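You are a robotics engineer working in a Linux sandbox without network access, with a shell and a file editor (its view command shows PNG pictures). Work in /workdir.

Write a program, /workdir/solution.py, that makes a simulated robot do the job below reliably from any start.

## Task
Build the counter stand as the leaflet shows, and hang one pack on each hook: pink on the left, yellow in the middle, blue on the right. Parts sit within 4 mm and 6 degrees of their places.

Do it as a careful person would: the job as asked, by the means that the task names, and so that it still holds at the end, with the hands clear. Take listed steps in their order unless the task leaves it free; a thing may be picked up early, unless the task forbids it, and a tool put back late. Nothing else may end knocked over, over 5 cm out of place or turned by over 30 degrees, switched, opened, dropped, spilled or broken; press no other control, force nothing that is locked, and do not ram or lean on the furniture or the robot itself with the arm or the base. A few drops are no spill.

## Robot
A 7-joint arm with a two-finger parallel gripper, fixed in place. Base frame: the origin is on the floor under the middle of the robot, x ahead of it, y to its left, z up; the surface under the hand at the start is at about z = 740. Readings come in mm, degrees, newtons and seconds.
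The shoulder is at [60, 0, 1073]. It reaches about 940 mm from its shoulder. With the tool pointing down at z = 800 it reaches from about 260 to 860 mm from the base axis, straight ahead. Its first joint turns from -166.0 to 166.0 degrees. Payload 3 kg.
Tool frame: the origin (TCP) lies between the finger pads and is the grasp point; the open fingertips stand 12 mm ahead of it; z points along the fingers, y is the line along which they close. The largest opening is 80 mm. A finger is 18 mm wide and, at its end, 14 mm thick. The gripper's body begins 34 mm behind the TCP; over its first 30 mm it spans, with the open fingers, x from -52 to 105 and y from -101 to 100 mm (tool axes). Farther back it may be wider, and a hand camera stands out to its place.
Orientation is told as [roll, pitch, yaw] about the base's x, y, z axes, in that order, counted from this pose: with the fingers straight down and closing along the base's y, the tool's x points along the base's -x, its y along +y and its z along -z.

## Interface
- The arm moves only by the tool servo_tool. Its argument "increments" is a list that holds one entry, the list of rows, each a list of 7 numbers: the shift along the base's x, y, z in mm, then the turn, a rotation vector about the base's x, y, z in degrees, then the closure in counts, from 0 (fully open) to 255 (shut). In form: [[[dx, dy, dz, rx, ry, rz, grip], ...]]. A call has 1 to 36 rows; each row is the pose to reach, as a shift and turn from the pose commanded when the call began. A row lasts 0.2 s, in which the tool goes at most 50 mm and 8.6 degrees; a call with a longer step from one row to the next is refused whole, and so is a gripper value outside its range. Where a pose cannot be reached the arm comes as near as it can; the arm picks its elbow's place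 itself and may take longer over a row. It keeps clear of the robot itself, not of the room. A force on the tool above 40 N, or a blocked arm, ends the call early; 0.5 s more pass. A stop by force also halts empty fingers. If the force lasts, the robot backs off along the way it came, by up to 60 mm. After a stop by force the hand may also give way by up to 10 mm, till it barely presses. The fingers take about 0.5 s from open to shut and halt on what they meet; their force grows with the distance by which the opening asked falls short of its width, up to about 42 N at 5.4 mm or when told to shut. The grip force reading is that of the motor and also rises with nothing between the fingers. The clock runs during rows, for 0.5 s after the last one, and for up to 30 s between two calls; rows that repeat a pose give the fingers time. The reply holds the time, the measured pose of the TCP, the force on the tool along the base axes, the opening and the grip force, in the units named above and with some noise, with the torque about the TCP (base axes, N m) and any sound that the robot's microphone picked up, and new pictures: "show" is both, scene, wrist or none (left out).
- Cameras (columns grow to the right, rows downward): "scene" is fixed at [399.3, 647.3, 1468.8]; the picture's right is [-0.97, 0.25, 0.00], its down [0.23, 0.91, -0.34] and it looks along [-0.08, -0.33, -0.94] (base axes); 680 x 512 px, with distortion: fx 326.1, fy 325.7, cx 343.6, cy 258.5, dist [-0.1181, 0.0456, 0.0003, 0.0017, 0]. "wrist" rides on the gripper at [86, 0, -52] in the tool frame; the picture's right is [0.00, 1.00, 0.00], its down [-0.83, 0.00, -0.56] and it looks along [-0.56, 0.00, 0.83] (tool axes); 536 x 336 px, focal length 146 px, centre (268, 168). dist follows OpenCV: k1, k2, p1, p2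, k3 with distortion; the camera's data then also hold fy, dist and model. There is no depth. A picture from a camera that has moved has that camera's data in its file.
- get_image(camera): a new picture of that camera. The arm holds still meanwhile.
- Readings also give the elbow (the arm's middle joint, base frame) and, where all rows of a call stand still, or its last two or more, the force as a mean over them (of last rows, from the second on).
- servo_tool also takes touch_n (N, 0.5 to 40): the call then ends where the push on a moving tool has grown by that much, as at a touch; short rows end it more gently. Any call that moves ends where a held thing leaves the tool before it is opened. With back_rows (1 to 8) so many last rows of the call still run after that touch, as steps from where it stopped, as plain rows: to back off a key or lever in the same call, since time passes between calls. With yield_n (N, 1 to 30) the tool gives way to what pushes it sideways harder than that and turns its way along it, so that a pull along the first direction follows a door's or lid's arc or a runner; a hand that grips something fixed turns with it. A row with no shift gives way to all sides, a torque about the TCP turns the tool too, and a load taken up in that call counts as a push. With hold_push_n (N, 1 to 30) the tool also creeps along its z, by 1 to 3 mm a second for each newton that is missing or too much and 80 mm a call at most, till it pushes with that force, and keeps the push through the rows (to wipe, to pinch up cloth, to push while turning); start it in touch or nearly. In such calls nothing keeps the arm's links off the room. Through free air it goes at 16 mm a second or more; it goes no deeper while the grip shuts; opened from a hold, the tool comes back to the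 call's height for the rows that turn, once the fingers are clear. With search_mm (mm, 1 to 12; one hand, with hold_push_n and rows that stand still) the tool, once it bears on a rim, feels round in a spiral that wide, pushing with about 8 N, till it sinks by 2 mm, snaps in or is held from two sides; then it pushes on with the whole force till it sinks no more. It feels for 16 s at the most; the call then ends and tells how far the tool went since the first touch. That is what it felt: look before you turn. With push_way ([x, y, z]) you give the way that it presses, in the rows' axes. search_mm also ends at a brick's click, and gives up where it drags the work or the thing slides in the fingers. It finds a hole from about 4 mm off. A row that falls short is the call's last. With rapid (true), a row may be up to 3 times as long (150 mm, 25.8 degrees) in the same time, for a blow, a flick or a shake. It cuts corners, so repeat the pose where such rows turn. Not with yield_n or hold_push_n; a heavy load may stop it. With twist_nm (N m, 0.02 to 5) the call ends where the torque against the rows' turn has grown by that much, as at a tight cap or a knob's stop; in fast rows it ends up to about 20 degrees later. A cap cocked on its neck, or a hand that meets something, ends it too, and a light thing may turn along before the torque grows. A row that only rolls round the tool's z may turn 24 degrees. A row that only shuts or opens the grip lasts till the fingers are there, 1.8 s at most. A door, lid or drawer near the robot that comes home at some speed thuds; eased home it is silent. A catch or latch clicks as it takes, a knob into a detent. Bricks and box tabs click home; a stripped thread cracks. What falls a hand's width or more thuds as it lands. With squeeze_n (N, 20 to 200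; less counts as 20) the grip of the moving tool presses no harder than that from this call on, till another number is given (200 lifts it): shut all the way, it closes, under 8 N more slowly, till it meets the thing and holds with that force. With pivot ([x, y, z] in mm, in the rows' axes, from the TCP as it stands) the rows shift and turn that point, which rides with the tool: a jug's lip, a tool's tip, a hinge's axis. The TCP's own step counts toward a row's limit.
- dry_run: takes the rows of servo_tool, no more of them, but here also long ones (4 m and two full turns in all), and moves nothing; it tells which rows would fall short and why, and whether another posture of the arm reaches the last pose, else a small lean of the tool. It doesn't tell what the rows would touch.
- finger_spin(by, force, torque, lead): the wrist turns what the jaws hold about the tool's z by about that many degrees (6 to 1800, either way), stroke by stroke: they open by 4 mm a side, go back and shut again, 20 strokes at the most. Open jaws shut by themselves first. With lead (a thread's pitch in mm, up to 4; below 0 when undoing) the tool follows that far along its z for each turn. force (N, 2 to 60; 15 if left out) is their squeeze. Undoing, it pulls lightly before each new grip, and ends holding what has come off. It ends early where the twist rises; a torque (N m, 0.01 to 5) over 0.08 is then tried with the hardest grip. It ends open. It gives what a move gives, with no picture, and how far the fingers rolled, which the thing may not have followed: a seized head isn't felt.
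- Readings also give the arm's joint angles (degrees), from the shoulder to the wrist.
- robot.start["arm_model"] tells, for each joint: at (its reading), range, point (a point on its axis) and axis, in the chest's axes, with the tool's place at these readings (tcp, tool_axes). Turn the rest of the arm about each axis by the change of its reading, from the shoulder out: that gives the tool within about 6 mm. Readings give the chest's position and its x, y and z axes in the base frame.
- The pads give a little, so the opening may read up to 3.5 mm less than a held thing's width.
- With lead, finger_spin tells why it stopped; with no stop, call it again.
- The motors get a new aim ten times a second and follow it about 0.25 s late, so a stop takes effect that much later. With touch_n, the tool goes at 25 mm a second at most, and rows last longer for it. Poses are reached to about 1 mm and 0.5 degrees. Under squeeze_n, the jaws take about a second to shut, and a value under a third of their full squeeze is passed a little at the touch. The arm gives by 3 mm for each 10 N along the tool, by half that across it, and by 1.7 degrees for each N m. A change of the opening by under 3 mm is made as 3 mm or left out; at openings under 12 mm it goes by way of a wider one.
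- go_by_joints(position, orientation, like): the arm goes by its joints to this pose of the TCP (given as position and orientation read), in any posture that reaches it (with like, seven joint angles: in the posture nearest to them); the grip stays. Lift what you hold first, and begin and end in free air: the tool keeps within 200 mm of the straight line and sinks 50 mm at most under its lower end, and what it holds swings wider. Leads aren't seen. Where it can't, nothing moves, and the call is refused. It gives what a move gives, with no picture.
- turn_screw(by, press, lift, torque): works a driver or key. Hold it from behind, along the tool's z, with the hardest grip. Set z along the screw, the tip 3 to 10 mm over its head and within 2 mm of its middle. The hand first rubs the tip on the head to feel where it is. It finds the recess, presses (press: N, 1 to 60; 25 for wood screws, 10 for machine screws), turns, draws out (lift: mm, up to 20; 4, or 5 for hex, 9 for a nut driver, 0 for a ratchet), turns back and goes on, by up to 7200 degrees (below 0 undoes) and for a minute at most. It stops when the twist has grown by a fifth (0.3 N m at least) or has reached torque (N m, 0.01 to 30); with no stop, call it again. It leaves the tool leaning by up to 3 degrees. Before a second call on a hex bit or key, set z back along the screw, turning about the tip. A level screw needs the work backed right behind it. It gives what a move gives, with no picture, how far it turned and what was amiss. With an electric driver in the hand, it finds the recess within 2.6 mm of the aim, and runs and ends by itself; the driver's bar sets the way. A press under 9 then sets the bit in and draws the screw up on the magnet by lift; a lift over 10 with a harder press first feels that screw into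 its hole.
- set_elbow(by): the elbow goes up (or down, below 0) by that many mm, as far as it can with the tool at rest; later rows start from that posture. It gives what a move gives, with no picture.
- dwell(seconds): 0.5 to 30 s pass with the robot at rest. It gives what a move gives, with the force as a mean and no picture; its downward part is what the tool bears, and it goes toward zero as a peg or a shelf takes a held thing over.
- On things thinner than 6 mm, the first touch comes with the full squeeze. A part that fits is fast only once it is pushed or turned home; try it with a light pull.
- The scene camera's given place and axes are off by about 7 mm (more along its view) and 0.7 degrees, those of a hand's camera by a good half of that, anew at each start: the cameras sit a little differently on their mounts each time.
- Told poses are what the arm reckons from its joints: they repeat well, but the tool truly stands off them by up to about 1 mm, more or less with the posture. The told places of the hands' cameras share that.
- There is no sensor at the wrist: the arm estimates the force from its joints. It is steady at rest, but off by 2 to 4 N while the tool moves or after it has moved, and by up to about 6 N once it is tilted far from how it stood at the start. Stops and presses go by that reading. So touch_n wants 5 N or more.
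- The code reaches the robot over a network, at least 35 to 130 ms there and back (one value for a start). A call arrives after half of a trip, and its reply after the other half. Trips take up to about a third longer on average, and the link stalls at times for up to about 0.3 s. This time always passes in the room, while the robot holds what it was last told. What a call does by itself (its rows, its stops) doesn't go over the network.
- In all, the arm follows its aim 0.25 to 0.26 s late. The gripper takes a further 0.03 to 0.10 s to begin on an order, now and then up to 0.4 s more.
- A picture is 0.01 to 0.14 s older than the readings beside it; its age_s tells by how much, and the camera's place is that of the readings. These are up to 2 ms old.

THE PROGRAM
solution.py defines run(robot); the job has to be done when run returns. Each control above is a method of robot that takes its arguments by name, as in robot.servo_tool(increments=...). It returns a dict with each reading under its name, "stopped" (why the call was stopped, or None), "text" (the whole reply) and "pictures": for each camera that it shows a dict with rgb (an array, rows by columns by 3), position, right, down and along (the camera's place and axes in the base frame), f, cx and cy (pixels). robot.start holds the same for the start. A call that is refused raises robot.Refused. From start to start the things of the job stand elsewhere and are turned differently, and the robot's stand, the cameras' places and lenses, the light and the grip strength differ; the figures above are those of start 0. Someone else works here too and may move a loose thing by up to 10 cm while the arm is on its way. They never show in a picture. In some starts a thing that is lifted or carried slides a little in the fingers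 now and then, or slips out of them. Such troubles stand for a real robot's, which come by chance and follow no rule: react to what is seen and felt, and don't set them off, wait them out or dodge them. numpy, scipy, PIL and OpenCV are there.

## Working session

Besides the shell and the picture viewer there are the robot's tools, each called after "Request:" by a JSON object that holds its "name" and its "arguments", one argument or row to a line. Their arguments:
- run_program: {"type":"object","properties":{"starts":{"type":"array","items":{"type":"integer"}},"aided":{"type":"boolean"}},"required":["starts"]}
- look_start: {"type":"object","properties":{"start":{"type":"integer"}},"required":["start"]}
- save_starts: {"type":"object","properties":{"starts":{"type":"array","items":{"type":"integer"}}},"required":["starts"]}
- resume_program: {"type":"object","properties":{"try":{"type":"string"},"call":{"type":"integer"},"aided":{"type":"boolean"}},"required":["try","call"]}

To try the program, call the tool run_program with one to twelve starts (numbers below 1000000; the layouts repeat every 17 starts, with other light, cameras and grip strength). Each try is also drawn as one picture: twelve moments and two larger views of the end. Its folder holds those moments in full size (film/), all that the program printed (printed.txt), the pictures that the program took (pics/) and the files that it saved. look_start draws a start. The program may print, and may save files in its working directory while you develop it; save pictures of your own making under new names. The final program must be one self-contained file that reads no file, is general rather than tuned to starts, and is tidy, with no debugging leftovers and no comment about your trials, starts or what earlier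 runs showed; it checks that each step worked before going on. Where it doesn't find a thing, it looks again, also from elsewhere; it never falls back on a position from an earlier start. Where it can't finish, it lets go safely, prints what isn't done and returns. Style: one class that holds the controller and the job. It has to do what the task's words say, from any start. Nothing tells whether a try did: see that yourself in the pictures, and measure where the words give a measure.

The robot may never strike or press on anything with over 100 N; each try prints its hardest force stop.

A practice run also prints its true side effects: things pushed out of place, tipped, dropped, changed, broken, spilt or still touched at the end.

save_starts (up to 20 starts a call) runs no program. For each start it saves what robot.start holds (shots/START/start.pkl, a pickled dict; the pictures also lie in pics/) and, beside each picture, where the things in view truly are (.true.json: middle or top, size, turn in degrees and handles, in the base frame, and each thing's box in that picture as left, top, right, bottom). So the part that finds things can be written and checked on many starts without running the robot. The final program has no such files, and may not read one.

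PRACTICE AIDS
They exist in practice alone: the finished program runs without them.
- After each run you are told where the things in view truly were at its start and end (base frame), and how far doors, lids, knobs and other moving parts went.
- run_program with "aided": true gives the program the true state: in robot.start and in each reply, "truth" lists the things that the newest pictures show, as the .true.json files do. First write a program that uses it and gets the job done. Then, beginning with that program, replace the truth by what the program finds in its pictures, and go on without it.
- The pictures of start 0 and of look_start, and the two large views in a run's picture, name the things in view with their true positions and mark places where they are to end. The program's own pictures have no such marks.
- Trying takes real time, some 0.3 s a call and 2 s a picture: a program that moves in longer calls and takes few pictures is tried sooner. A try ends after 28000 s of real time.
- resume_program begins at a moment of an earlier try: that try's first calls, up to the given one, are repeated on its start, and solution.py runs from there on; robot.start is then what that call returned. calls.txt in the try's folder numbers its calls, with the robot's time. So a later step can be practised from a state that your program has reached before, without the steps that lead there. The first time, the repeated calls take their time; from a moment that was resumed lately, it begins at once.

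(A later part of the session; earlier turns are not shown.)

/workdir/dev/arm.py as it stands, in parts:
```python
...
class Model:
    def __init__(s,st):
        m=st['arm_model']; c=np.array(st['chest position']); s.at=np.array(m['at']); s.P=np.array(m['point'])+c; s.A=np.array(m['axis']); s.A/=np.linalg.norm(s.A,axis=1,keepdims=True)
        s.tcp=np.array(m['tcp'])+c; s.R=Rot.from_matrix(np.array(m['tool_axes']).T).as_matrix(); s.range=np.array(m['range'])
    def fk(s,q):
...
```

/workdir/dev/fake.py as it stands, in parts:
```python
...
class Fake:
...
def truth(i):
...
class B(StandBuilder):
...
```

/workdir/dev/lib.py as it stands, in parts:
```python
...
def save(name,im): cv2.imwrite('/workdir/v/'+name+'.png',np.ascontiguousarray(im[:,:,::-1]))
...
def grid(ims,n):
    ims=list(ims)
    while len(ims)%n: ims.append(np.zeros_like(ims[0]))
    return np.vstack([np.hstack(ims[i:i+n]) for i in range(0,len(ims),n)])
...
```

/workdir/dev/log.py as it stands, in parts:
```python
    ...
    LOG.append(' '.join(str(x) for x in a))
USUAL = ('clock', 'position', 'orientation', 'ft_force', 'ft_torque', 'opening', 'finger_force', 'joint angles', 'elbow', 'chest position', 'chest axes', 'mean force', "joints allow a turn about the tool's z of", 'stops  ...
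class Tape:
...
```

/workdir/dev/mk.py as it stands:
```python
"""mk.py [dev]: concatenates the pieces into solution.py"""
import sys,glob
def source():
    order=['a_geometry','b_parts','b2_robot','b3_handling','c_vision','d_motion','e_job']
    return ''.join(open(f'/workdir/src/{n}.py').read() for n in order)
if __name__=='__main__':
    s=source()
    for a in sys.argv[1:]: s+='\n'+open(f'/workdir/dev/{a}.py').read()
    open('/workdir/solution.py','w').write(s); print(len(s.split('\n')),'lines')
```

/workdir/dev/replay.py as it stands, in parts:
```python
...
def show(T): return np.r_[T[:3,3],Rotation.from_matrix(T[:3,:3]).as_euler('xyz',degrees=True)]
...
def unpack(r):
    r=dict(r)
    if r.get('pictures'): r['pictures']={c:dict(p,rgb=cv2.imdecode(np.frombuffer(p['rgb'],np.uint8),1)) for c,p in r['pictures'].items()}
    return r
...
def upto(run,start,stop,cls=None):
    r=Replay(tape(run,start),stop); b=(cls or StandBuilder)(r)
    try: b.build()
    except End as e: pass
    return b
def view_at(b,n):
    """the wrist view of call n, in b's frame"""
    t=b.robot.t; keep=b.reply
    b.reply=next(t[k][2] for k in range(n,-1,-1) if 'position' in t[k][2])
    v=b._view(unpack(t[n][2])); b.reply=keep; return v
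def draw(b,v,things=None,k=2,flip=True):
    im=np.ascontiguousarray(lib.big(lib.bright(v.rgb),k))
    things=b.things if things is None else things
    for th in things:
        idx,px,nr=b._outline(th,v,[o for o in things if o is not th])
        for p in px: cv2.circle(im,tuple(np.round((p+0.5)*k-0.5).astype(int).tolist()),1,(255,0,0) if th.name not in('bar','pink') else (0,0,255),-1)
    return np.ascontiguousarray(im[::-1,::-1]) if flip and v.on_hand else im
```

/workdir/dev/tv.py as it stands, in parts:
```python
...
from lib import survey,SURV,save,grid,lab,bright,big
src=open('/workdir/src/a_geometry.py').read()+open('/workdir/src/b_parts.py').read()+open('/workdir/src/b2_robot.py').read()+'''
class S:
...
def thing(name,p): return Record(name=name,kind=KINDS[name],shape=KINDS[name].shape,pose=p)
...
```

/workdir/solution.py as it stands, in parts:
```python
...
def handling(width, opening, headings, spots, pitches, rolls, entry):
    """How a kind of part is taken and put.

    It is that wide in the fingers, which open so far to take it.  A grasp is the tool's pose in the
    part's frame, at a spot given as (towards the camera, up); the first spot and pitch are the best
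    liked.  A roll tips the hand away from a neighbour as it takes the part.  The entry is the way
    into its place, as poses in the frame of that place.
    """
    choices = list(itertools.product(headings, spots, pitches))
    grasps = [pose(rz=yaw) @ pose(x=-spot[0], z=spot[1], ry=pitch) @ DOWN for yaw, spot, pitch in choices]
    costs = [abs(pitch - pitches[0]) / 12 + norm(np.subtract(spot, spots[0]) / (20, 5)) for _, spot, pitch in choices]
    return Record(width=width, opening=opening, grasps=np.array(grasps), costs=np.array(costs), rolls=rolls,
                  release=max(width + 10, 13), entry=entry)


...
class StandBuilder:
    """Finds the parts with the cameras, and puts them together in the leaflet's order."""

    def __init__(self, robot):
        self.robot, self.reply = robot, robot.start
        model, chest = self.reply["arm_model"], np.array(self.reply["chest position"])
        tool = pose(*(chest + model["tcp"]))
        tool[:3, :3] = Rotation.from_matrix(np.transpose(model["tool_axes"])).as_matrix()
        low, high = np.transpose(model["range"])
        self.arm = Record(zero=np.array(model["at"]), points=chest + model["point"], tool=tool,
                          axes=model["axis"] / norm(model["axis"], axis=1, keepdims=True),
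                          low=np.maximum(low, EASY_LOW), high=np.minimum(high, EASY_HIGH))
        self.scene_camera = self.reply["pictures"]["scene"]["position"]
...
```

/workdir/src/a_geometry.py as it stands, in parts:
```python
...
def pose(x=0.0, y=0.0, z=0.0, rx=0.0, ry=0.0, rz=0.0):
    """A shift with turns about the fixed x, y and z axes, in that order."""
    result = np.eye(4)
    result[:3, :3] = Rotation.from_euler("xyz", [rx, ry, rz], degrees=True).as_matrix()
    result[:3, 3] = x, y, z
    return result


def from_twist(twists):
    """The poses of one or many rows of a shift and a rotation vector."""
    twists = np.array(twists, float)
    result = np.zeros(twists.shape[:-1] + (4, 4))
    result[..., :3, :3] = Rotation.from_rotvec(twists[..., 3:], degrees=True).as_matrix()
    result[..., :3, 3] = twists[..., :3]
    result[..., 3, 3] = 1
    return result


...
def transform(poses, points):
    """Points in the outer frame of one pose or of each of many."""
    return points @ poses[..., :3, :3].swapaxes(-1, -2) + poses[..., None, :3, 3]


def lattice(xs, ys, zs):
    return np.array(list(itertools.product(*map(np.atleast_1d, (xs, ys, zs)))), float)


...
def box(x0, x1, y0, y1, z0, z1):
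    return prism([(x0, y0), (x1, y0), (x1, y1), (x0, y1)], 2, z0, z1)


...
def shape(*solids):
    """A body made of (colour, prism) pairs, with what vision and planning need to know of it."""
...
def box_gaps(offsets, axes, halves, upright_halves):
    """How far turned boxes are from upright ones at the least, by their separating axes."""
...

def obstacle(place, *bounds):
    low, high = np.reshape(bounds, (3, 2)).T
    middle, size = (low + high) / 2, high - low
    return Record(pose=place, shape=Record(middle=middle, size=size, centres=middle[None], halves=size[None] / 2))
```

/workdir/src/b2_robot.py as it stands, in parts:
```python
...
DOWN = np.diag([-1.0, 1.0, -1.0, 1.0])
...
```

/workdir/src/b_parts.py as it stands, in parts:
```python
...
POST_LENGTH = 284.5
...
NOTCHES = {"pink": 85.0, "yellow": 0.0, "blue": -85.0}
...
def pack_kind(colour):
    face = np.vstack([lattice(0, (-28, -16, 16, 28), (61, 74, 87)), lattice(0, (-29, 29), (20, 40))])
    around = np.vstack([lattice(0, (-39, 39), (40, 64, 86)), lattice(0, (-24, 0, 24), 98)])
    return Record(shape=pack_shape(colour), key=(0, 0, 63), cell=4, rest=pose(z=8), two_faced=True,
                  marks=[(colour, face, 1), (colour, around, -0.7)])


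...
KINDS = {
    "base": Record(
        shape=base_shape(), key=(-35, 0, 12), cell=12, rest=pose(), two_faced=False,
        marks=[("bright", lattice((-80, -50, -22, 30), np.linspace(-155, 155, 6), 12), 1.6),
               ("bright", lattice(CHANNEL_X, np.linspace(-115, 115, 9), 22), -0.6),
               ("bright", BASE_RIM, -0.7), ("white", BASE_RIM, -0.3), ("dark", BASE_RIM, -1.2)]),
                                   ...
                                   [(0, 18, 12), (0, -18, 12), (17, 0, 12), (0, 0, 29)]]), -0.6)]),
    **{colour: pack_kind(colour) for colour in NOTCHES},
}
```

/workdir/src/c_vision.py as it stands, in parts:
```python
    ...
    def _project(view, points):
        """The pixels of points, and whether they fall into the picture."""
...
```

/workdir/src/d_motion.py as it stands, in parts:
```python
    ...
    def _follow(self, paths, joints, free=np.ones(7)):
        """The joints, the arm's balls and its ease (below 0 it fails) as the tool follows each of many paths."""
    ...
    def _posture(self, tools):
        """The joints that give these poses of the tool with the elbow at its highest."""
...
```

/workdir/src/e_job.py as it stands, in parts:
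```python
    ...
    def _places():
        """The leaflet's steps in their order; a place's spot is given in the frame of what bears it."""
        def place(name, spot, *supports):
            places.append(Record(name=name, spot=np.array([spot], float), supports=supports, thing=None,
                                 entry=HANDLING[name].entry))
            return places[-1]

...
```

View /workdir/v/a.png

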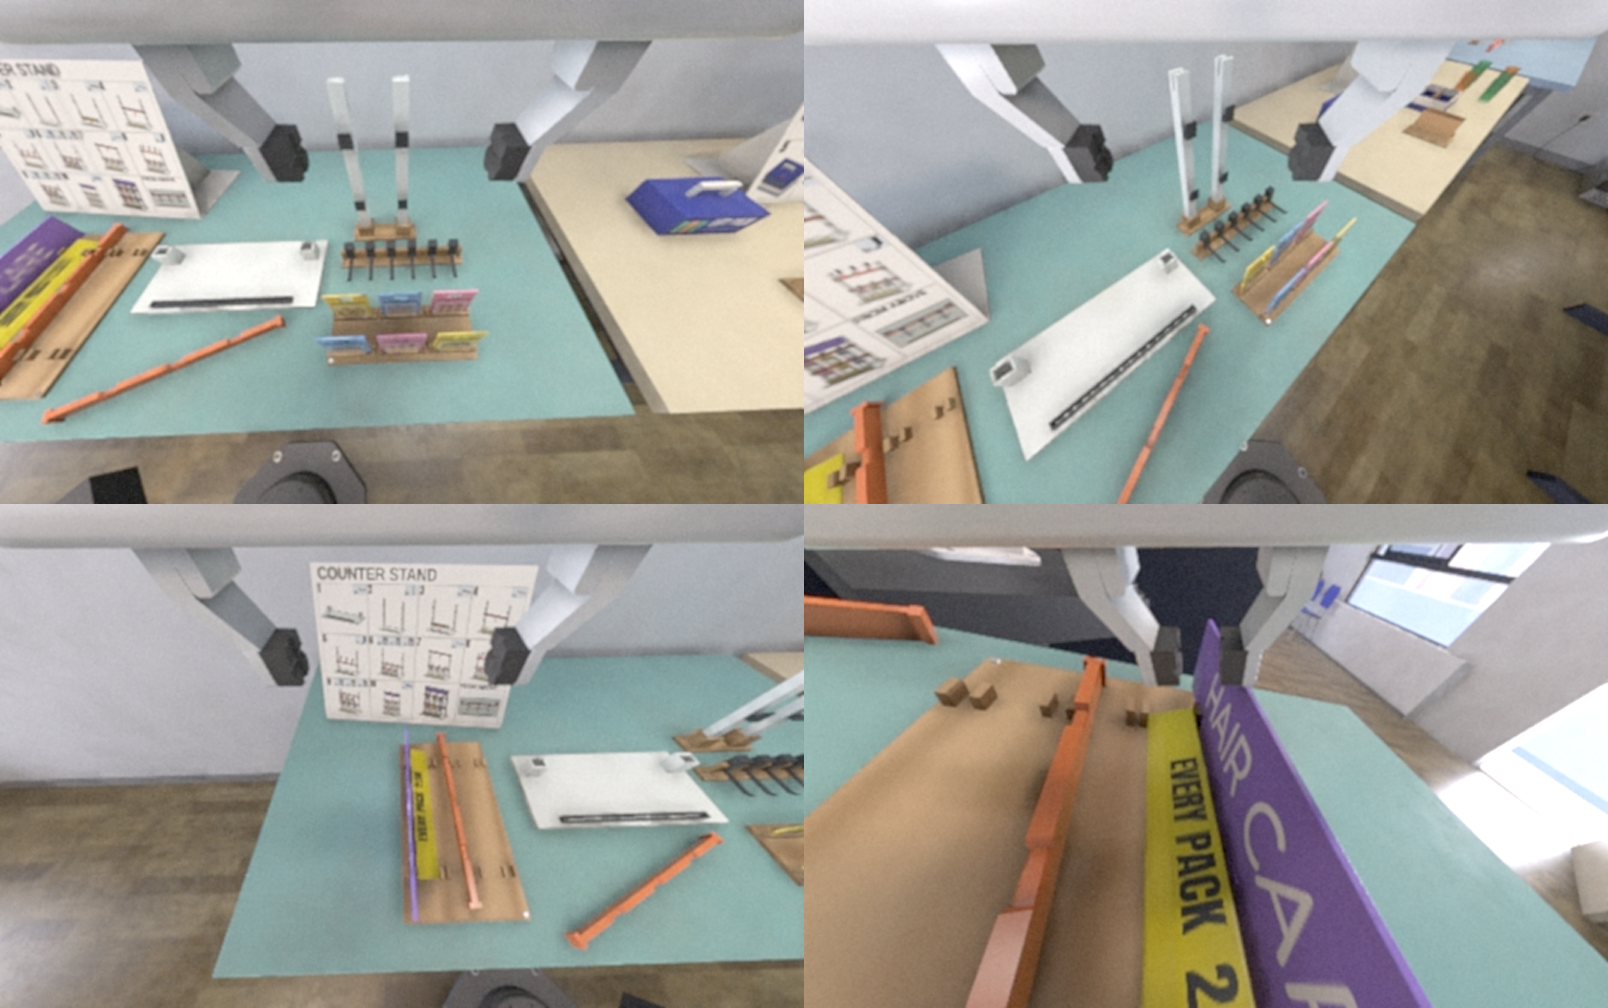

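```bash
cd /workdir; python3 - <<'E'
import re,glob,numpy as np
for f in sorted(glob.glob('runs/01[23]_start*/log.txt')):
    out=[]
    for l in open(f):
        m=re.match(r'\s+fit (\w+) (held)? ?([\d.]+) \[(.*?)\] moved \[(.*?)\]( \| truth-est \[(.*?)\] yaw (\S+) tilt (\d+))?',l)
        if not m: continue
        mv=np.array(m[5].split(),float); te=np.array(m[7].split(),float) if m[7] else np.zeros(3)
        if float(m[3])<0.5 or np.abs(mv[:3]).max()>3 or np.abs(mv[3:]).max()>3.2 or np.abs(te).max()>3.5: out.append(f'{m[1]}{"H" if m[2] else ""} {m[3]} mv{mv.round().astype(int).tolist()} te{te.round().astype(int).tolist()}'.replace(', ',','))
    print(f[5:-8],len(out),out[:6])
E
grep -h SURVEY runs/013*/log.txt | cut -c1-90; grep -c "force on the tool passed" runs/013*/log.txt | tr '\n' ' '
```

```text
012_start0 7 ['strip 0.86 mv[0,0,0,0,0,0] te[-13,-54,-9]', 'hook 0.79 mv[-1,0,2,0,-5,0] te[0,0,-1]', 'hook 0.66 mv[-1,0,1,0,-3,0] te[0,0,0]', 'hook 0.73 mv[0,0,1,0,-4,0] te[0,1,-1]', 'hook 0.83 mv[-1,0,1,0,-3,0] te[0,0,-1]', 'blue 0.48 mv[0,0,0,0,0,0] te[0,0,-1]']
012_start4 9 ['strip 0.86 mv[0,-1,0,-1,0,0] te[18,-49,-8]', 'hook 0.78 mv[-1,0,1,0,-5,0] te[0,0,0]', 'hook 0.70 mv[-1,1,1,0,-3,0] te[0,0,0]', 'bar 0.42 mv[0,0,0,0,0,0] te[0,0,0]', 'hook 0.82 mv[-1,1,1,0,-4,0] te[0,0,0]', 'hook 0.85 mv[0,0,1,0,-4,0] te[-1,1,0]']
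012_start9 0 []
013_start1 0 []
013_start10 6 ['hook 0.81 mv[0,0,1,0,-4,0] te[0,0,0]', 'hook 0.72 mv[0,0,1,0,-3,0] te[0,0,0]', 'hook 0.73 mv[0,0,1,0,-4,0] te[0,0,0]', 'hook 0.77 mv[0,0,2,0,-4,0] te[-1,0,0]', 'blueH 0.49 mv[0,0,2,0,0,0] te[0,0,-3]', 'headerH 0.45 mv[0,0,0,0,0,0] te[0,0,0]']
013_start11 7 ['hook 0.80 mv[0,-1,1,0,-3,0] te[0,0,1]', 'blue 0.49 mv[2,1,0,0,-1,0] te[1,0,0]', 'yellow 0.41 mv[3,0,0,0,-2,1] te[-1,0,0]', 'hook 0.76 mv[0,0,1,0,-3,0] te[0,0,2]', 'hook 0.73 mv[0,0,1,0,-3,0] te[-1,0,1]', 'blue 0.48 mv[2,0,0,0,-2,-1] te[2,0,0]']
013_start12 13 ['strip 0.75 mv[-1,-2,0,-2,0,0] te[2,-30,-8]', 'strip 0.66 mv[1,0,0,0,0,0] te[46,0,-10]', 'hookH 0.49 mv[0,1,2,0,0,0] te[0,0,0]', 'blue 0.45 mv[2,0,0,0,-2,0] te[0,0,-1]', 'yellow 0.45 mv[0,0,-1,0,0,0] te[-1,-1,2]', 'yellowH 0.42 mv[0,0,1,0,0,0] te[-1,-2,0]']
013_start13 0 []
013_start14 1 ['strip 0.29 mv[-1,0,0,-1,0,1] te[0,0,0]']
013_start2 7 ['hook 0.77 mv[-1,0,2,0,-5,0] te[0,1,-1]', 'yellow 0.47 mv[2,0,0,0,-2,0] te[0,1,0]', 'hook 0.74 mv[-1,1,1,0,-4,0] te[0,0,0]', 'hook 0.70 mv[0,-1,1,0,-4,0] te[-1,0,0]', 'blue 0.63 mv[3,1,0,0,-2,0] te[0,0,-1]', 'yellowH 0.48 mv[0,2,-2,0,0,0] te[0,-1,0]']
013_start3 15 ['strip 0.83 mv[0,0,-1,-1,0,0] te[15,-31,-8]', 'hook 0.76 mv[-1,0,1,0,-4,0] te[0,0,0]', 'blue 0.49 mv[3,0,0,0,-2,0] te[-1,0,-1]', 'pinkH 0.65 mv[0,0,1,0,0,0] te[0,-1,-4]', 'yellowH 0.49 mv[0,1,2,0,0,0] te[0,0,-3]', 'yellow 0.46 mv[2,0,0,0,-2,0] te[0,1,-1]']
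013_start5 4 ['strip 0.80 mv[0,-1,1,-1,-1,0] te[-4,-50,-8]', 'blue 0.47 mv[0,0,0,0,0,0] te[0,-1,0]', 'blueH 0.45 mv[0,-1,2,1,0,0] te[1,0,-1]', 'blue 0.43 mv[3,1,0,0,-1,0] te[0,0,0]']
013_start6 0 []
013_start7 6 ['uprightH 0.60 mv[-3,1,-3,0,1,0] te[2,0,-10]', 'uprightH 0.63 mv[1,0,-3,0,0,0] te[1,0,-7]', 'uprightH 0.63 mv[-1,0,-1,0,0,0] te[0,0,-7]', 'uprightH 0.63 mv[-1,0,-1,0,0,0] te[0,0,-6]', 'uprightH 0.65 mv[0,0,0,0,0,0] te[0,0,-6]', 'uprightH 0.66 mv[-1,0,1,0,0,0] te[0,0,-7]']
013_start8 1 ['strip 0.77 mv[0,0,-1,0,0,0] te[-3,-42,-6]']
SURVEY frame [453.3 382.7 742.   -0.2   0.2  44.9] eye [ 1.8 -2.8 -7.7  0.5  0.   0.2] whi
SURVEY frame [524.2 382.5 740.8   0.   -0.   45. ] eye [ 3.   1.6  3.5 -0.3 -0.1  0.1] whi
SURVEY frame [524.2 311.  740.    0.    0.   45. ] eye [ 0.5  2.1  7.5  0.2  0.2 -0. ] whi
SURVEY frame [595.5 382.6 741.3   0.1  -0.1  45. ] eye [ 1.5  2.7  2.2 -0.  -0.2  0.1] whi
SURVEY frame [524.  382.1 740.7   0.    0.   45. ] eye [ 3.   1.3 -2.1  0.1 -0.   0.5] whi
SURVEY frame [453.1 382.4 740.3   0.1   0.2  45.1] eye [-3.4 -0.   3.  -0.3  0.4  0.2] whi
SURVEY frame [541.  -49.6 740.8  -0.2   0.1  -0. ] eye [ 1.7  2.7  4.4  0.2 -0.1 -0.1] whi
SURVEY frame [591.2 -50.2 741.1  -0.2   0.4  -0.1] eye [-0.3  2.9 -8.3  0.4 -0.2  0.3] whi
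SURVEY frame [452.  453.5 740.9  -0.2  -0.2  45. ] eye [-0.9 -1.9 -7.5  0.4  0.2 -0.6] whi
SURVEY frame [524.3 311.2 740.6  -0.1  -0.   44.9] eye [-3.   2.2 -8.4  0.5  0.  -0.4] whi
SURVEY frame [559.5 417.4 740.8  -0.1   0.1  44.9] eye [ 0.2  2.8 -1.4 -0.2 -0.5  0.3] whi
SURVEY frame [453.3 382.8 740.8  -0.1   0.4  44.9] eye [-5.4 -3.6 -1.6  0.3 -0.3  0.3] whi
runs/013_start1/log.txt:0 runs/013_start10/log.txt:0 runs/013_start11/log.txt:0 runs/013_start12/log.txt:0 runs/013_start13/log.txt:0 runs/013_start14/log.txt:0 runs/013_start2/log.txt:0 runs/013_start3/log.txt:0 runs/013_start5/log.txt:0 runs/013_start6/log.txt:0 runs/013_start7/log.txt:0 runs/013_start8/log.txt:0 
```

```bash
cd /workdir/dev; cat > h1.py <<'E'
from fake import *
for i in (2,7):
    r=Fake(i); b=B(r); r.b=b; b.i=i; d=r.d; b.frame=pose(*d['O'],rz=d['yaw']); b.things=truth(i)[:1]
    print('layout',i,'shoulder',transform(inv(b.frame),b.arm.points[1:2]),r.start['arm_model']['range'])
    for y in (140,-140):
      for roll in (90,):
        for hd in range(-180,180,30):
            out=[]
            for spin in (0,90,180,270):
                T=pose(0,y,300,rz=hd)@pose(ry=-90)@pose(rz=spin)@DOWN
                q=b._posture(T[None]); e=b._follow(T[None,None],q)[2][0,0]
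                out.append('%s %4.0f'%(q[0,3:].round().astype(int).tolist() if e>0 else '-',e))
            print(y,hd,' | '.join(out))
E
OMP_NUM_THREADS=1 python3 h1.py | cut -c1-170
```

```text
layout 2 shoulder [[-480.    50.1  333.1]] [[-164.0, 164.0], [-99.0, 99.0], [-164.0, 164.0], [6.0, 174.0], [-164.0, 164.0], [-33.0, 179.0], [-209.0, 119.0]]
140 -180 [58, 15, 157, -166]   16 | [58, 15, 157, 104]   15 | [58, 15, 157, 14]   16 | [58, 15, 157, -76]   16
140 -150 [64, -25, 153, -202]    7 | [64, -25, 153, 68]   20 | [64, -25, 153, -22]   20 | [64, -25, 153, -112]   20
140 -120 -   -6 | [89, -46, 133, 55]   25 | [89, -46, 133, -35]   25 | [89, -46, 133, -125]   25
140 -90 -   -9 | [114, -63, 113, 52]   25 | [114, -63, 113, -38]   25 | [114, -63, 113, -128]   25
140 -60 -   -6 | [137, -85, 94, 55]   25 | [137, -85, 94, -35]   25 | [137, -85, 94, -125]   25
140 -30 [154, -117, 74, -209]    0 | [154, -117, 74, 61]   14 | [154, -117, 74, -29]   14 | [154, -117, 74, -119]   14
140 0 - -319 | - -308 | - -299 | - -310
140 30 [160, 147, 61, -163]   10 | [160, 147, 61, 107]   10 | [160, 147, 61, 17]   10 | [160, 147, 61, -73]   10
140 60 [150, 106, 80, -149]   17 | -   -2 | [150, 106, 80, 31]   17 | [150, 106, 80, -59]   17
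140 90 [131, 78, 99, -144]   25 | -   -7 | [131, 78, 99, 36]   25 | [131, 78, 99, -54]   25
140 120 [107, 58, 119, -143]   25 | -   -8 | [107, 58, 119, 37]   25 | [107, 58, 119, -53]   25
140 150 [82, 40, 139, -147]   25 | -   -4 | [82, 41, 139, 33]   25 | [82, 40, 139, -57]   25
-140 -180 -   -1 | [51, -32, 157, 60]   10 | [51, -32, 157, -30]   10 | [51, -32, 157, -120]   10
-140 -150 -  -10 | [83, -49, 133, 51]   25 | [83, -50, 133, -39]   25 | [83, -50, 133, -129]   25
-140 -120 -  -11 | [111, -66, 112, 50]   25 | [111, -66, 112, -40]   25 | [111, -66, 112, -130]   25
-140 -90 -   -7 | [134, -88, 91, 54]   25 | [134, -88, 91, -36]   25 | [134, -88, 91, -126]   25
-140 -60 [150, -121, 72, -208]    1 | [150, -121, 72, 62]   17 | [150, -121, 72, -28]   17 | [150, -121, 72, -118]   17
-140 -30 -  -69 | -  -69 | -  -69 | -  -69
-140 0 [155, 145, 62, -161]   14 | [155, 145, 62, 109]   10 | [155, 145, 62, 19]   14 | [155, 145, 62, -71]   14
-140 30 [144, 105, 80, -147]   21 | -   -4 | [144, 105, 80, 33]   21 | [144, 105, 80, -57]   21
-140 60 [124, 77, 100, -142]   25 | -   -9 | [124, 77, 100, 38]   25 | [124, 77, 100, -52]   25
-140 90 [99, 58, 121, -140]   25 | -  -11 | [99, 58, 121, 40]   25 | [99, 58, 121, -50]   25
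-140 120 [70, 43, 144, -143]   24 | -   -8 | [70, 43, 144, 37]   24 | [70, 43, 144, -53]   24
-140 150 -   -7 | -   -7 | -   -7 | -   -7
layout 7 shoulder [[-647.7   57.6  333.1]] [[-164.0, 164.0], [-99.0, 99.0], [-164.0, 164.0], [6.0, 174.0], [-164.0, 164.0], [-33.0, 179.0], [-209.0, 119.0]]
140 -180 - -992 | - -992 | - -992 | - -992
140 -150 - -702 | - -703 | - -702 | - -702
140 -120 - -242 | - -242 | - -242 | - -241
140 -90 -   -8 | [79, -74, 112, 37]   25 | [79, -74, 112, -53]   25 | [79, -74, 112, -143]   25
140 -60 -  -15 | [109, -93, 87, 46]   25 | [109, -93, 87, -44]   25 | [109, -93, 87, -134]   25
140 -30 -   -3 | [126, -125, 65, 58]   25 | [126, -125, 65, -32]   25 | [126, -125, 65, -122]   25
140 0 - -1832 | - -1791 | - -1761 | - -1911
140 30 [129, 144, 56, -158]   20 | [129, 144, 56, 112]    7 | [129, 144, 56, 22]   20 | [129, 144, 56, -68]   20
140 60 [119, 107, 76, -141]   25 | -  -10 | [119, 107, 76, 39]   25 | [119, 107, 76, -51]   25
140 90 [95, 82, 99, -131]   25 | -  -12 | [95, 82, 99, 49]   25 | [95, 82, 99, -41]   25
140 120 [54, 71, 127, -120]   13 | -   -1 | [54, 71, 127, 60]   13 | [54, 71, 127, -30]   13
140 150 - -396 | - -396 | - -396 | - -396
-140 -180 - -848 | - -848 | - -849 | - -849
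-140 -150 - -406 | - -407 | - -406 | - -405
-140 -120 -   -2 | [62, -74, 118, 31]   18 | [62, -74, 118, -59]   18 | [62, -74, 118, -149]   18
-140 -90 -  -13 | [99, -89, 91, 42]   25 | [99, -89, 91, -48]   25 | [99, -89, 91, -138]   25
-140 -60 -   -7 | [119, -118, 68, 54]   25 | [119, -118, 68, -36]   25 | [119, -118, 68, -126]   25
-140 -30 [125, -159, 51, -194]    5 | [125, -159, 51, 76]    5 | [125, -159, 51, -14]    5 | [125, -159, 51, -104]    5
-140 0 [125, 153, 52, -162]   11 | [125, 153, 52, 108]   11 | [125, 153, 52, 18]   11 | [125, 153, 52, -72]   11
-140 30 [117, 113, 70, -142]   25 | -   -9 | [117, 113, 70, 38]   25 | [117, 113, 70, -52]   25
-140 60 [95, 87, 94, -131]   25 | -  -12 | [95, 87, 94, 49]   25 | [95, 87, 94, -41]   25
-140 90 [54, 74, 122, -118]   13 | [54, 74, 122, -208]    1 | [54, 74, 122, 62]   13 | [54, 74, 122, -28]   13
-140 120 - -507 | - -506 | - -506 | - -507
-140 150 - -1483 | - -1485 | - -1483 | - -1481
```

```bash
cd /workdir/dev; cat > r2.py <<'E'
from replay import *
class B(StandBuilder):
    def _survey(s):
        super()._survey(); raise End
b=upto(12,0,99,B); t=b.robot.t
ph=[n for n,x in enumerate(t) if x[0]=='get_image']
def near(p,after=0):
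    return min([n for n in ph if n>after],key=lambda n:norm(transform(inv(b.frame),np.array([next(t[k][2] for k in range(n,-1,-1) if 'position' in t[k][2])['position']]))[0]-p))
H=[Record(name='h',pose=pose(-10.5,-225-40*k,39.5),shape=shape(('clear',box(-4,4,-20,20,-32,0)))) for k in range(6)]
H+=[Record(name='h',pose=pose(65,y,8),shape=shape(('clear',box(-13,13,-15,15,0,29)))) for y in(-250,-330)]
H+=[Record(name='h',pose=pose(x,-240-80*k,8),shape=shape(('clear',box(-6,6,-38,38,0,12)))) for x in(-189,-131) for k in range(3)]
ims=[draw(b,view_at(b,n),H,3)[150:,400:1200] for n in (near((-10,-225,100),200),near((-189,-420,150),255))]
lib.save('a',lib.grid(ims,2))
# strip's face
out=[]
for run,st in ((12,0),(12,4),(13,2),(13,10),(13,11),(13,12)):
    b=upto(run,st,99,B); s=[x for x in b.things if x.name=='strip'][0]
    def face(v):
        side=np.sign((v.pose[:3,3]-s.pose[:3,3])@s.pose[:3,0])
        Y,Z=np.meshgrid(side*np.arange(-125,125,.4),np.arange(38,-3,-.4)); P=transform(s.pose,np.stack([0*Y+1.5*side,Y,Z],-1).reshape(-1,3))
        px,seen=b._project(v,P); px=px.reshape(*Y.shape,2).astype(np.float32)
        return cv2.contourArea(px[[0,0,-1,-1],[0,-1,-1,0]])*seen.mean()**4,cv2.remap(v.rgb,px,None,cv2.INTER_CUBIC)
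    out.append(max(map(face,s.views),key=lambda f:f[0])[1])
lib.save('b',lib.grid(out,2))
E
OMP_NUM_THREADS=1 python3 r2.py
```

```text
(no output)
```

View /workdir/v/a.png

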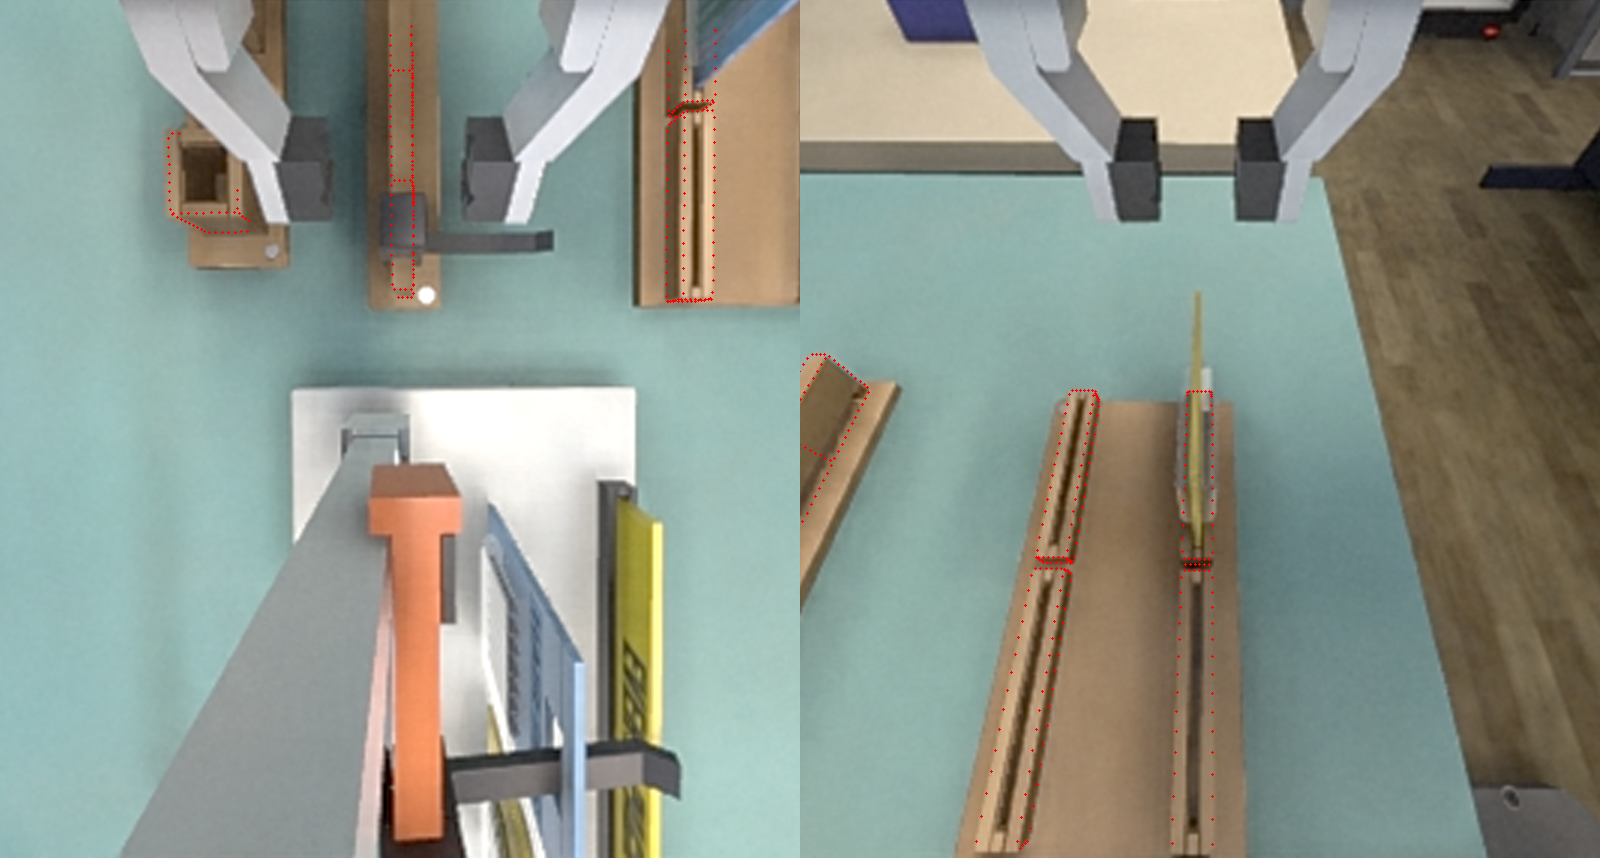

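View /workdir/v/b.png

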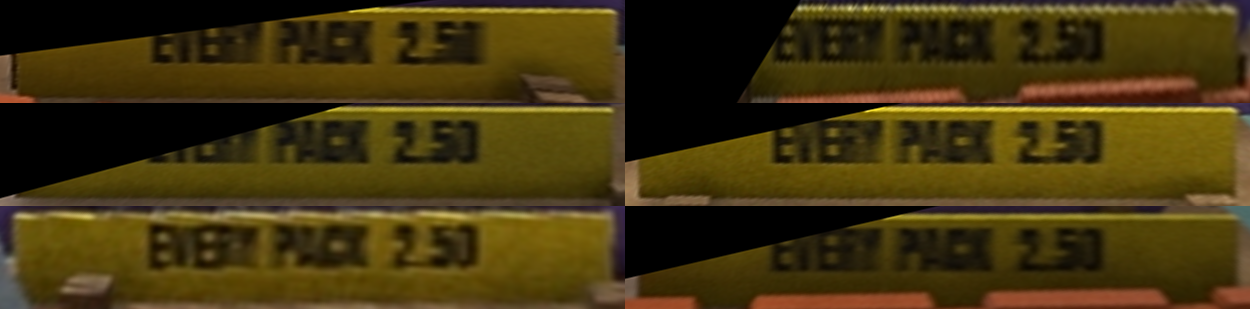

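```bash
cd /workdir/src; cp -r /workdir/src /workdir/dev/src_v1; python3 - <<'E'
def sub(f,a,b):
    s=open(f).read(); assert s.count(a)==1,(f,a,s.count(a)); open(f,'w').write(s.replace(a,b))
# geometry
sub('a_geometry.py','''def from_twist(twists):
    """The poses of one or many rows of a shift and a rotation vector."""
    twists = np.array(twists, float)
    result = np.zeros(twists.shape[:-1] + (4, 4))
    result[..., :3, :3] = Rotation.from_rotvec(twists[..., 3:], degrees=True).as_matrix()
    result[..., :3, 3] = twists[..., :3]
    result[..., 3, 3] = 1
    return result
''','''def shifts(points):
    """The poses that shift to these points without a turn."""
    result = np.tile(np.eye(4), points.shape[:-1] + (1, 1))
    result[..., :3, 3] = points
    return result


def from_twist(twists):
    """The poses of one or many rows of a shift and a rotation vector."""
    twists = np.array(twists, float)
    result = shifts(twists[..., :3])
    result[..., :3, :3] = Rotation.from_rotvec(twists[..., 3:], degrees=True).as_matrix()
    return result


def from_lines(starts, ends, sideways):
    """Poses midway between points, with x along the line and y as near to sideways as can be."""
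    x = (ends - starts) / norm(ends - starts, axis=-1, keepdims=True)
    z = np.cross(x, sideways)
    z /= norm(z, axis=-1, keepdims=True)
    result = shifts((starts + ends) / 2)
    result[..., :3, :3] = np.stack([x, np.cross(z, x), z], -1)
    return result
''')
sub('a_geometry.py','''    return np.array(list(itertools.product(*map(np.atleast_1d, (xs, ys, zs)))), float)
''','''    return np.stack(np.meshgrid(xs, ys, zs, indexing="ij"), -1).reshape(-1, 3).astype(float)
''')
sub('a_geometry.py','''def obstacle(place, *bounds):
    low, high = np.reshape(bounds, (3, 2)).T
    middle, size = (low + high) / 2, high - low
    return Record(pose=place, shape=Record(middle=middle, size=size, centres=middle[None], halves=size[None] / 2))


SIDES = (1, -1)
''','''def block(*bounds):
    return shape(("clear", box(*bounds)))


def middle_of(thing):
    """A thing's pose, shifted to its middle."""
    return thing.pose @ shifts(thing.shape.middle)


SIDES = (1, -1)
QUARTER_TURNS = from_twist(np.pad(Rotation.create_group("O").as_rotvec(degrees=True), ((0, 0), (3, 0))))
''')
sub('b_parts.py','''    **{colour: pack_kind(colour) for colour in NOTCHES},
}
''','''    **{colour: pack_kind(colour) for colour in NOTCHES},
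}
HOLDERS = {"upright": block(-13, 13, -15, 15, -8, 29), "hook": block(-4, 4, -20, 20, -40, 0),
           **dict.fromkeys(NOTCHES, block(-6, 6, -38, 38, -8, 12))}
''')
E
cat > b2_robot.py <<'E'

# The tool with its fingers straight down and its camera towards -x.
DOWN = np.diag([-1.0, 1.0, -1.0, 1.0])

# The shut hand in the tool's frame: its body, its fingers and what stands out above them.
FINGER = [box(-9, 9, 0, 15, -6, 12), box(-10, 10, 3, 21, -14, -6), box(-10.5, 10.5, 7, 26, -34, -14)]
HAND = np.array([box(-21, 21, -101, 101, -62, -34), *(solid * (1, s, 1) for s in SIDES for solid in FINGER),
                 box(-31, 31, -101, 101, -105, -55), box(-52, -28, -16, 16, -92, -45), box(72, 105, -15, 15, -80, -42),
                 box(28, 72, -15, 15, -100, -60), box(-25, 25, -100, 105, -145, -105)])
HAND_SIDES = np.array([0, 1, 1, 1, -1, -1, -1, 0, 0, 0, 0, 0])
HAND_HALVES = np.ptp(HAND, axis=1) / 2

# Balls that cover the arm: sideways, lengthways and radius on the forearm, from the wrist; and
# outwards, along the tool and radius on the wrist.
FOREARM = np.array([(55, 0, 55), (80, 0, 50), (90, -55, 40), (85, -95, 36), (70, -135, 38), (45, -180, 48),
                    (0, -220, 60), (0, -300, 60), (0, -380, 62)])
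WRIST = np.array([(0, 0, 52), (44, 0, 50), (88, -35, 48), (88, 10, 48), (88, 55, 47), (88, 85, 45)])
TRUNK = block(-200, 110, -110, 110, -900, 100)
SCENE_CAMERA = block(-45, 45, -45, 45, -25, 300)

# The joints keep off a stretched elbow, a straight wrist and an elbow swung far out.
EASY_LOW = (-180, -180, -100, 36, -180, 0, -360)
EASY_HIGH = (180, 180, 100, 180, 180, 180, 360)
EASE_PER_DEGREE = np.array([1, 1, 0.5, 0.7, 1, 0.8, 1])

ROOMY = 20.0
CLUTTER = 42.0


def hand_solids(openings):
    """The corners of the hand's boxes at one opening or at each of many."""
    return HAND + np.multiply.outer(openings, HAND_SIDES)[..., None, None] * (0, 0.5, 0)

E
cat > b3_handling.py <<'E'

# A grasp: the tool's pose in the part's frame, the part's width there, how much deeper the fingers
# feel for the surface under a thin part, and how little the grasp is liked.
GRASP = np.dtype([("pose", float, (4, 4)), ("width", float), ("sink", float), ("cost", float)])


def usual_grasps(width, headings, spots, pitches):
    """Grasps from above at spots given as (towards the camera, up); the first spot and pitch are the best."""
    return [(pose(rz=yaw) @ pose(x=-spot[0], z=spot[1], ry=pitch) @ DOWN, width, 0,
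             abs(pitch - pitches[0]) / 12 + norm(np.subtract(spot, spots[0]) / (20, 5)))
            for yaw, spot, pitch in itertools.product(headings, spots, pitches)]


def other_grasps(body, core, offsets):
    """Grasps on a part's core from all sides, as far as the hand keeps clear of the rest of it."""
    grasps = []
    for turn, offset, pitch in itertools.product(QUARTER_TURNS, offsets, (0, -22, 22, -45, 45)):
        length, width, depth = np.abs(np.ptp(core, axis=0) @ turn[:3, :3])
        thin = depth < 5
        if width > 70 or abs(offset) > max(length / 2 - 6, 0) or thin and pitch:
            continue
        reach = -1.5 if thin else min(depth - 1.5, 16)
        pad = reach - depth / 2 - 9 * (np.cos(np.radians(pitch)) + abs(np.sin(np.radians(pitch))))
        tool = shifts(core.mean(0)) @ turn @ pose(x=offset, z=pad, ry=pitch) @ pose(z=-3)
        centres = transform(tool, hand_solids(width + 6).mean(1))
        part, solid = np.indices((len(HAND), len(body.centres))).reshape(2, -1)
        gaps = box_gaps(centres[part] - body.centres[solid], np.tile(tool[:3, :3], (len(part), 1, 1)),
                        HAND_HALVES[part], body.halves[solid])
        if gaps.min() > 2:
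            grasps.append((tool, width, 9 * thin, 6 + abs(pitch) / 15 + np.hypot(offset, pad) / 20))
    return grasps


def handling(name, spare, usual, entry, core, offsets, rolls=(0,), rests=(), perches=()):
    """How a kind of part is taken and put.

    The fingers open by a spare width to take it, and a roll tips the hand away from a neighbour.  The
    entry is the way into its place, as poses in the frame of that place.  To be taken anew, it is
    set down on the table in one of its rests, or on top of an upright in one of its perches.
    """
    grasps = np.rec.array(usual + other_grasps(KINDS[name].shape, core, offsets), GRASP)
    return Record(spare=spare, usual=grasps[:len(usual)], grasps=grasps, entry=entry, rolls=rolls, rests=rests,
                  perches=perches)


def flat(height, middle):
    """The poses of a part that lies on either face, with its middle over the origin."""
    return [pose(z=height, ry=90 * s) @ pose(z=-middle) for s in SIDES]


ACROSS = (90, -90)
LEANS = (0, -12, 12, -24, 24, -6, 6, -16, 16, -19, 20, 30, 36)
ROLLS = (0, -6, 6, -11, 11, -17, 17)
OFFSETS = (0, -25, 25, -45, 45, -60, 60, -110, 110)
HOOK_ON_BACK = pose(z=7.4, ry=90) @ pose(z=-3)
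HANDLING = {
    "upright": handling(
        "upright", 24, usual_grasps(20, (0,), [(0, 264)], (-25, -15, -35, 0)), [pose(z=58), pose(z=-4.5)],
        box(-8, 8, -10, 10, 0, POST_LENGTH), OFFSETS, rests=[pose()]),
    "strip": handling(
        "strip", 11, usual_grasps(3, ACROSS, [(30, 31), (30, 35), (30, 39)], LEANS[:3]), [pose(z=40), pose(z=-3)],
        box(-1.5, 1.5, -120, 120, 0, 35), OFFSETS, ROLLS, [pose()], flat(1.5, 17.5)),
    "bar": handling(
        "bar", 16, usual_grasps(8, ACROSS, [(0, 14), *itertools.product((22, -22, 55, -55), (17, 23.5))], LEANS[:5]),
        [pose(-25, 3, 30), pose(-4, 3, 24, rz=-1.5), pose(-4, -1.5, 24, rz=-1.5), pose(0.3, -1.5, 24), pose(0.3, 0, 20),
         pose(z=-3)], box(-4, 4, -150, 150, 0, 20.6), OFFSETS[1:], ROLLS, [pose()], flat(4, 9)),
    "hook": handling(
        "hook", 16, usual_grasps(15.1, ACROSS, [(0, 14)], LEANS),
        [pose(-2, 0, 42), pose(-2, 0, 13), pose(0.3, 0, 13), pose(z=-3)],
        box(-7.7, 7.4, -8.7, 8.7, 0, 18.8), (0,), rests=[pose(z=17.5), HOOK_ON_BACK], perches=[HOOK_ON_BACK]),
    "header": handling(
        "header", 17, usual_grasps(3, ACROSS, [(0, 56), (30, 56)], LEANS[:5]), [pose(z=50), pose(z=-3)],
        box(-1.5, 1.5, -124, 124, 0, 68), OFFSETS, rests=[pose()], perches=flat(1.5, 35)),
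    **dict.fromkeys(NOTCHES, handling(
        "pink", 16, usual_grasps(2.2, ACROSS, [(-21, 92.5)], LEANS[:7]),
        [pose(x=-42, z=32), pose(x=-40, z=5.3), pose(z=5.3), pose(z=0.7)],
        box(-1.1, 1.1, -32, 32, 0, 91), OFFSETS, perches=flat(7, 37))),
}
SET_DOWN = [pose(z=40), pose(z=7), pose(z=-5)]
BACK = pose(z=-52)
LIFT = pose(z=52)

COUNTS = {"leaflet": 1, "header": 1, "strip": 1, "bar": 2, "upright": 2, "pink": 2, "yellow": 2, "blue": 2, "hook": 6}
SPREADS = {"base": (8, 8, 0, 0, 0, 3), "leaflet": (8, 8, 4, 0, 0, 3), "bar": (4, 8, 5, 1.5, 0, 3),
           "strip": (4, 8, 4, 0.5, 3, 3), "header": (4, 8, 4, 0.5, 2, 3)}
TABLE = np.array([(-300, 330), (-560, 640)])
MAP_CELL = 10

# Poses from which the hand's camera looks, as (x, y, z, pitch, yaw).
OVERVIEW = [(-170, -330, 345, 0, 0), (-150, -110, 345, 0, -40), (-130, 130, 345, 0, 40), (-150, 390, 345, 0, 0)]
BASE_VIEWS = [(-60, 40, 120, 0, 80), (-10, 0, 150, -20, 30), (-90, 0, 130, 22, 0), (-60, -20, 120, 0, -80)]
STOCK_VIEWS = [(-190, -230, 220, -10, -25), (-190, -410, 220, -10, 15)]
POST_VIEWS = [(-90, 70, 280, -8, 0), (-90, -70, 280, -8, 0)]
FRONT_VIEWS = [(-170, 60, 230, -25, 0), (-170, -60, 300, -25, 0)]
HOME = pose(-150, 0, 400) @ DOWN


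class StandBuilder:
    """Finds the parts with the cameras, and puts them together in the leaflet's order.

    A step that goes wrong raises RuntimeError, and is tried again from what the cameras then show.
    """

    def __init__(self, robot):
        self.robot, self.reply = robot, robot.start
        model, chest = self.reply["arm_model"], np.array(self.reply["chest position"])
        tool = pose(*(chest + model["tcp"]))
        tool[:3, :3] = Rotation.from_matrix(np.transpose(model["tool_axes"])).as_matrix()
        low, high = np.transpose(model["range"])
        self.arm = Record(zero=np.array(model["at"]), points=chest + model["point"], tool=tool,
                          axes=model["axis"] / norm(model["axis"], axis=1, keepdims=True),
                          low=np.maximum(low, EASY_LOW), high=np.minimum(high, EASY_HIGH))
        self.scene_camera = self.reply["pictures"]["scene"]["position"]
        self.frame = pose(z=740)
        self.mount, self.eye = None, np.eye(4)
        self.white, self.table_tint, self.hand_rim = np.ones(3, np.float32), (0.0, 0.0), 31
        self.bare = np.zeros(np.ptp(TABLE, axis=1) // MAP_CELL, np.uint8)
        self.random = np.random.default_rng(0)
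        self.things, self.snags, self.places = [], [], self._places()
        self.opening, self.held, self.held_width, self.grip = 80.0, None, 0.0, np.eye(4)

E
```

```text
Traceback (most recent call last):
  File "<stdin>", line 39, in <module>
  File "<stdin>", line 2, in sub
AssertionError: ('a_geometry.py', 'def obstacle(place, *bounds):\n    low, high = np.reshape(bounds, (3, 2)).T\n    middle, size = (low + high) / 2, high - low\n    return Record(pose=place, shape=Record(middle=middle, size=size, centres=middle[None], halves=size[None] / 2))\n\n\nSIDES = (1, -1)\n', 0)
```

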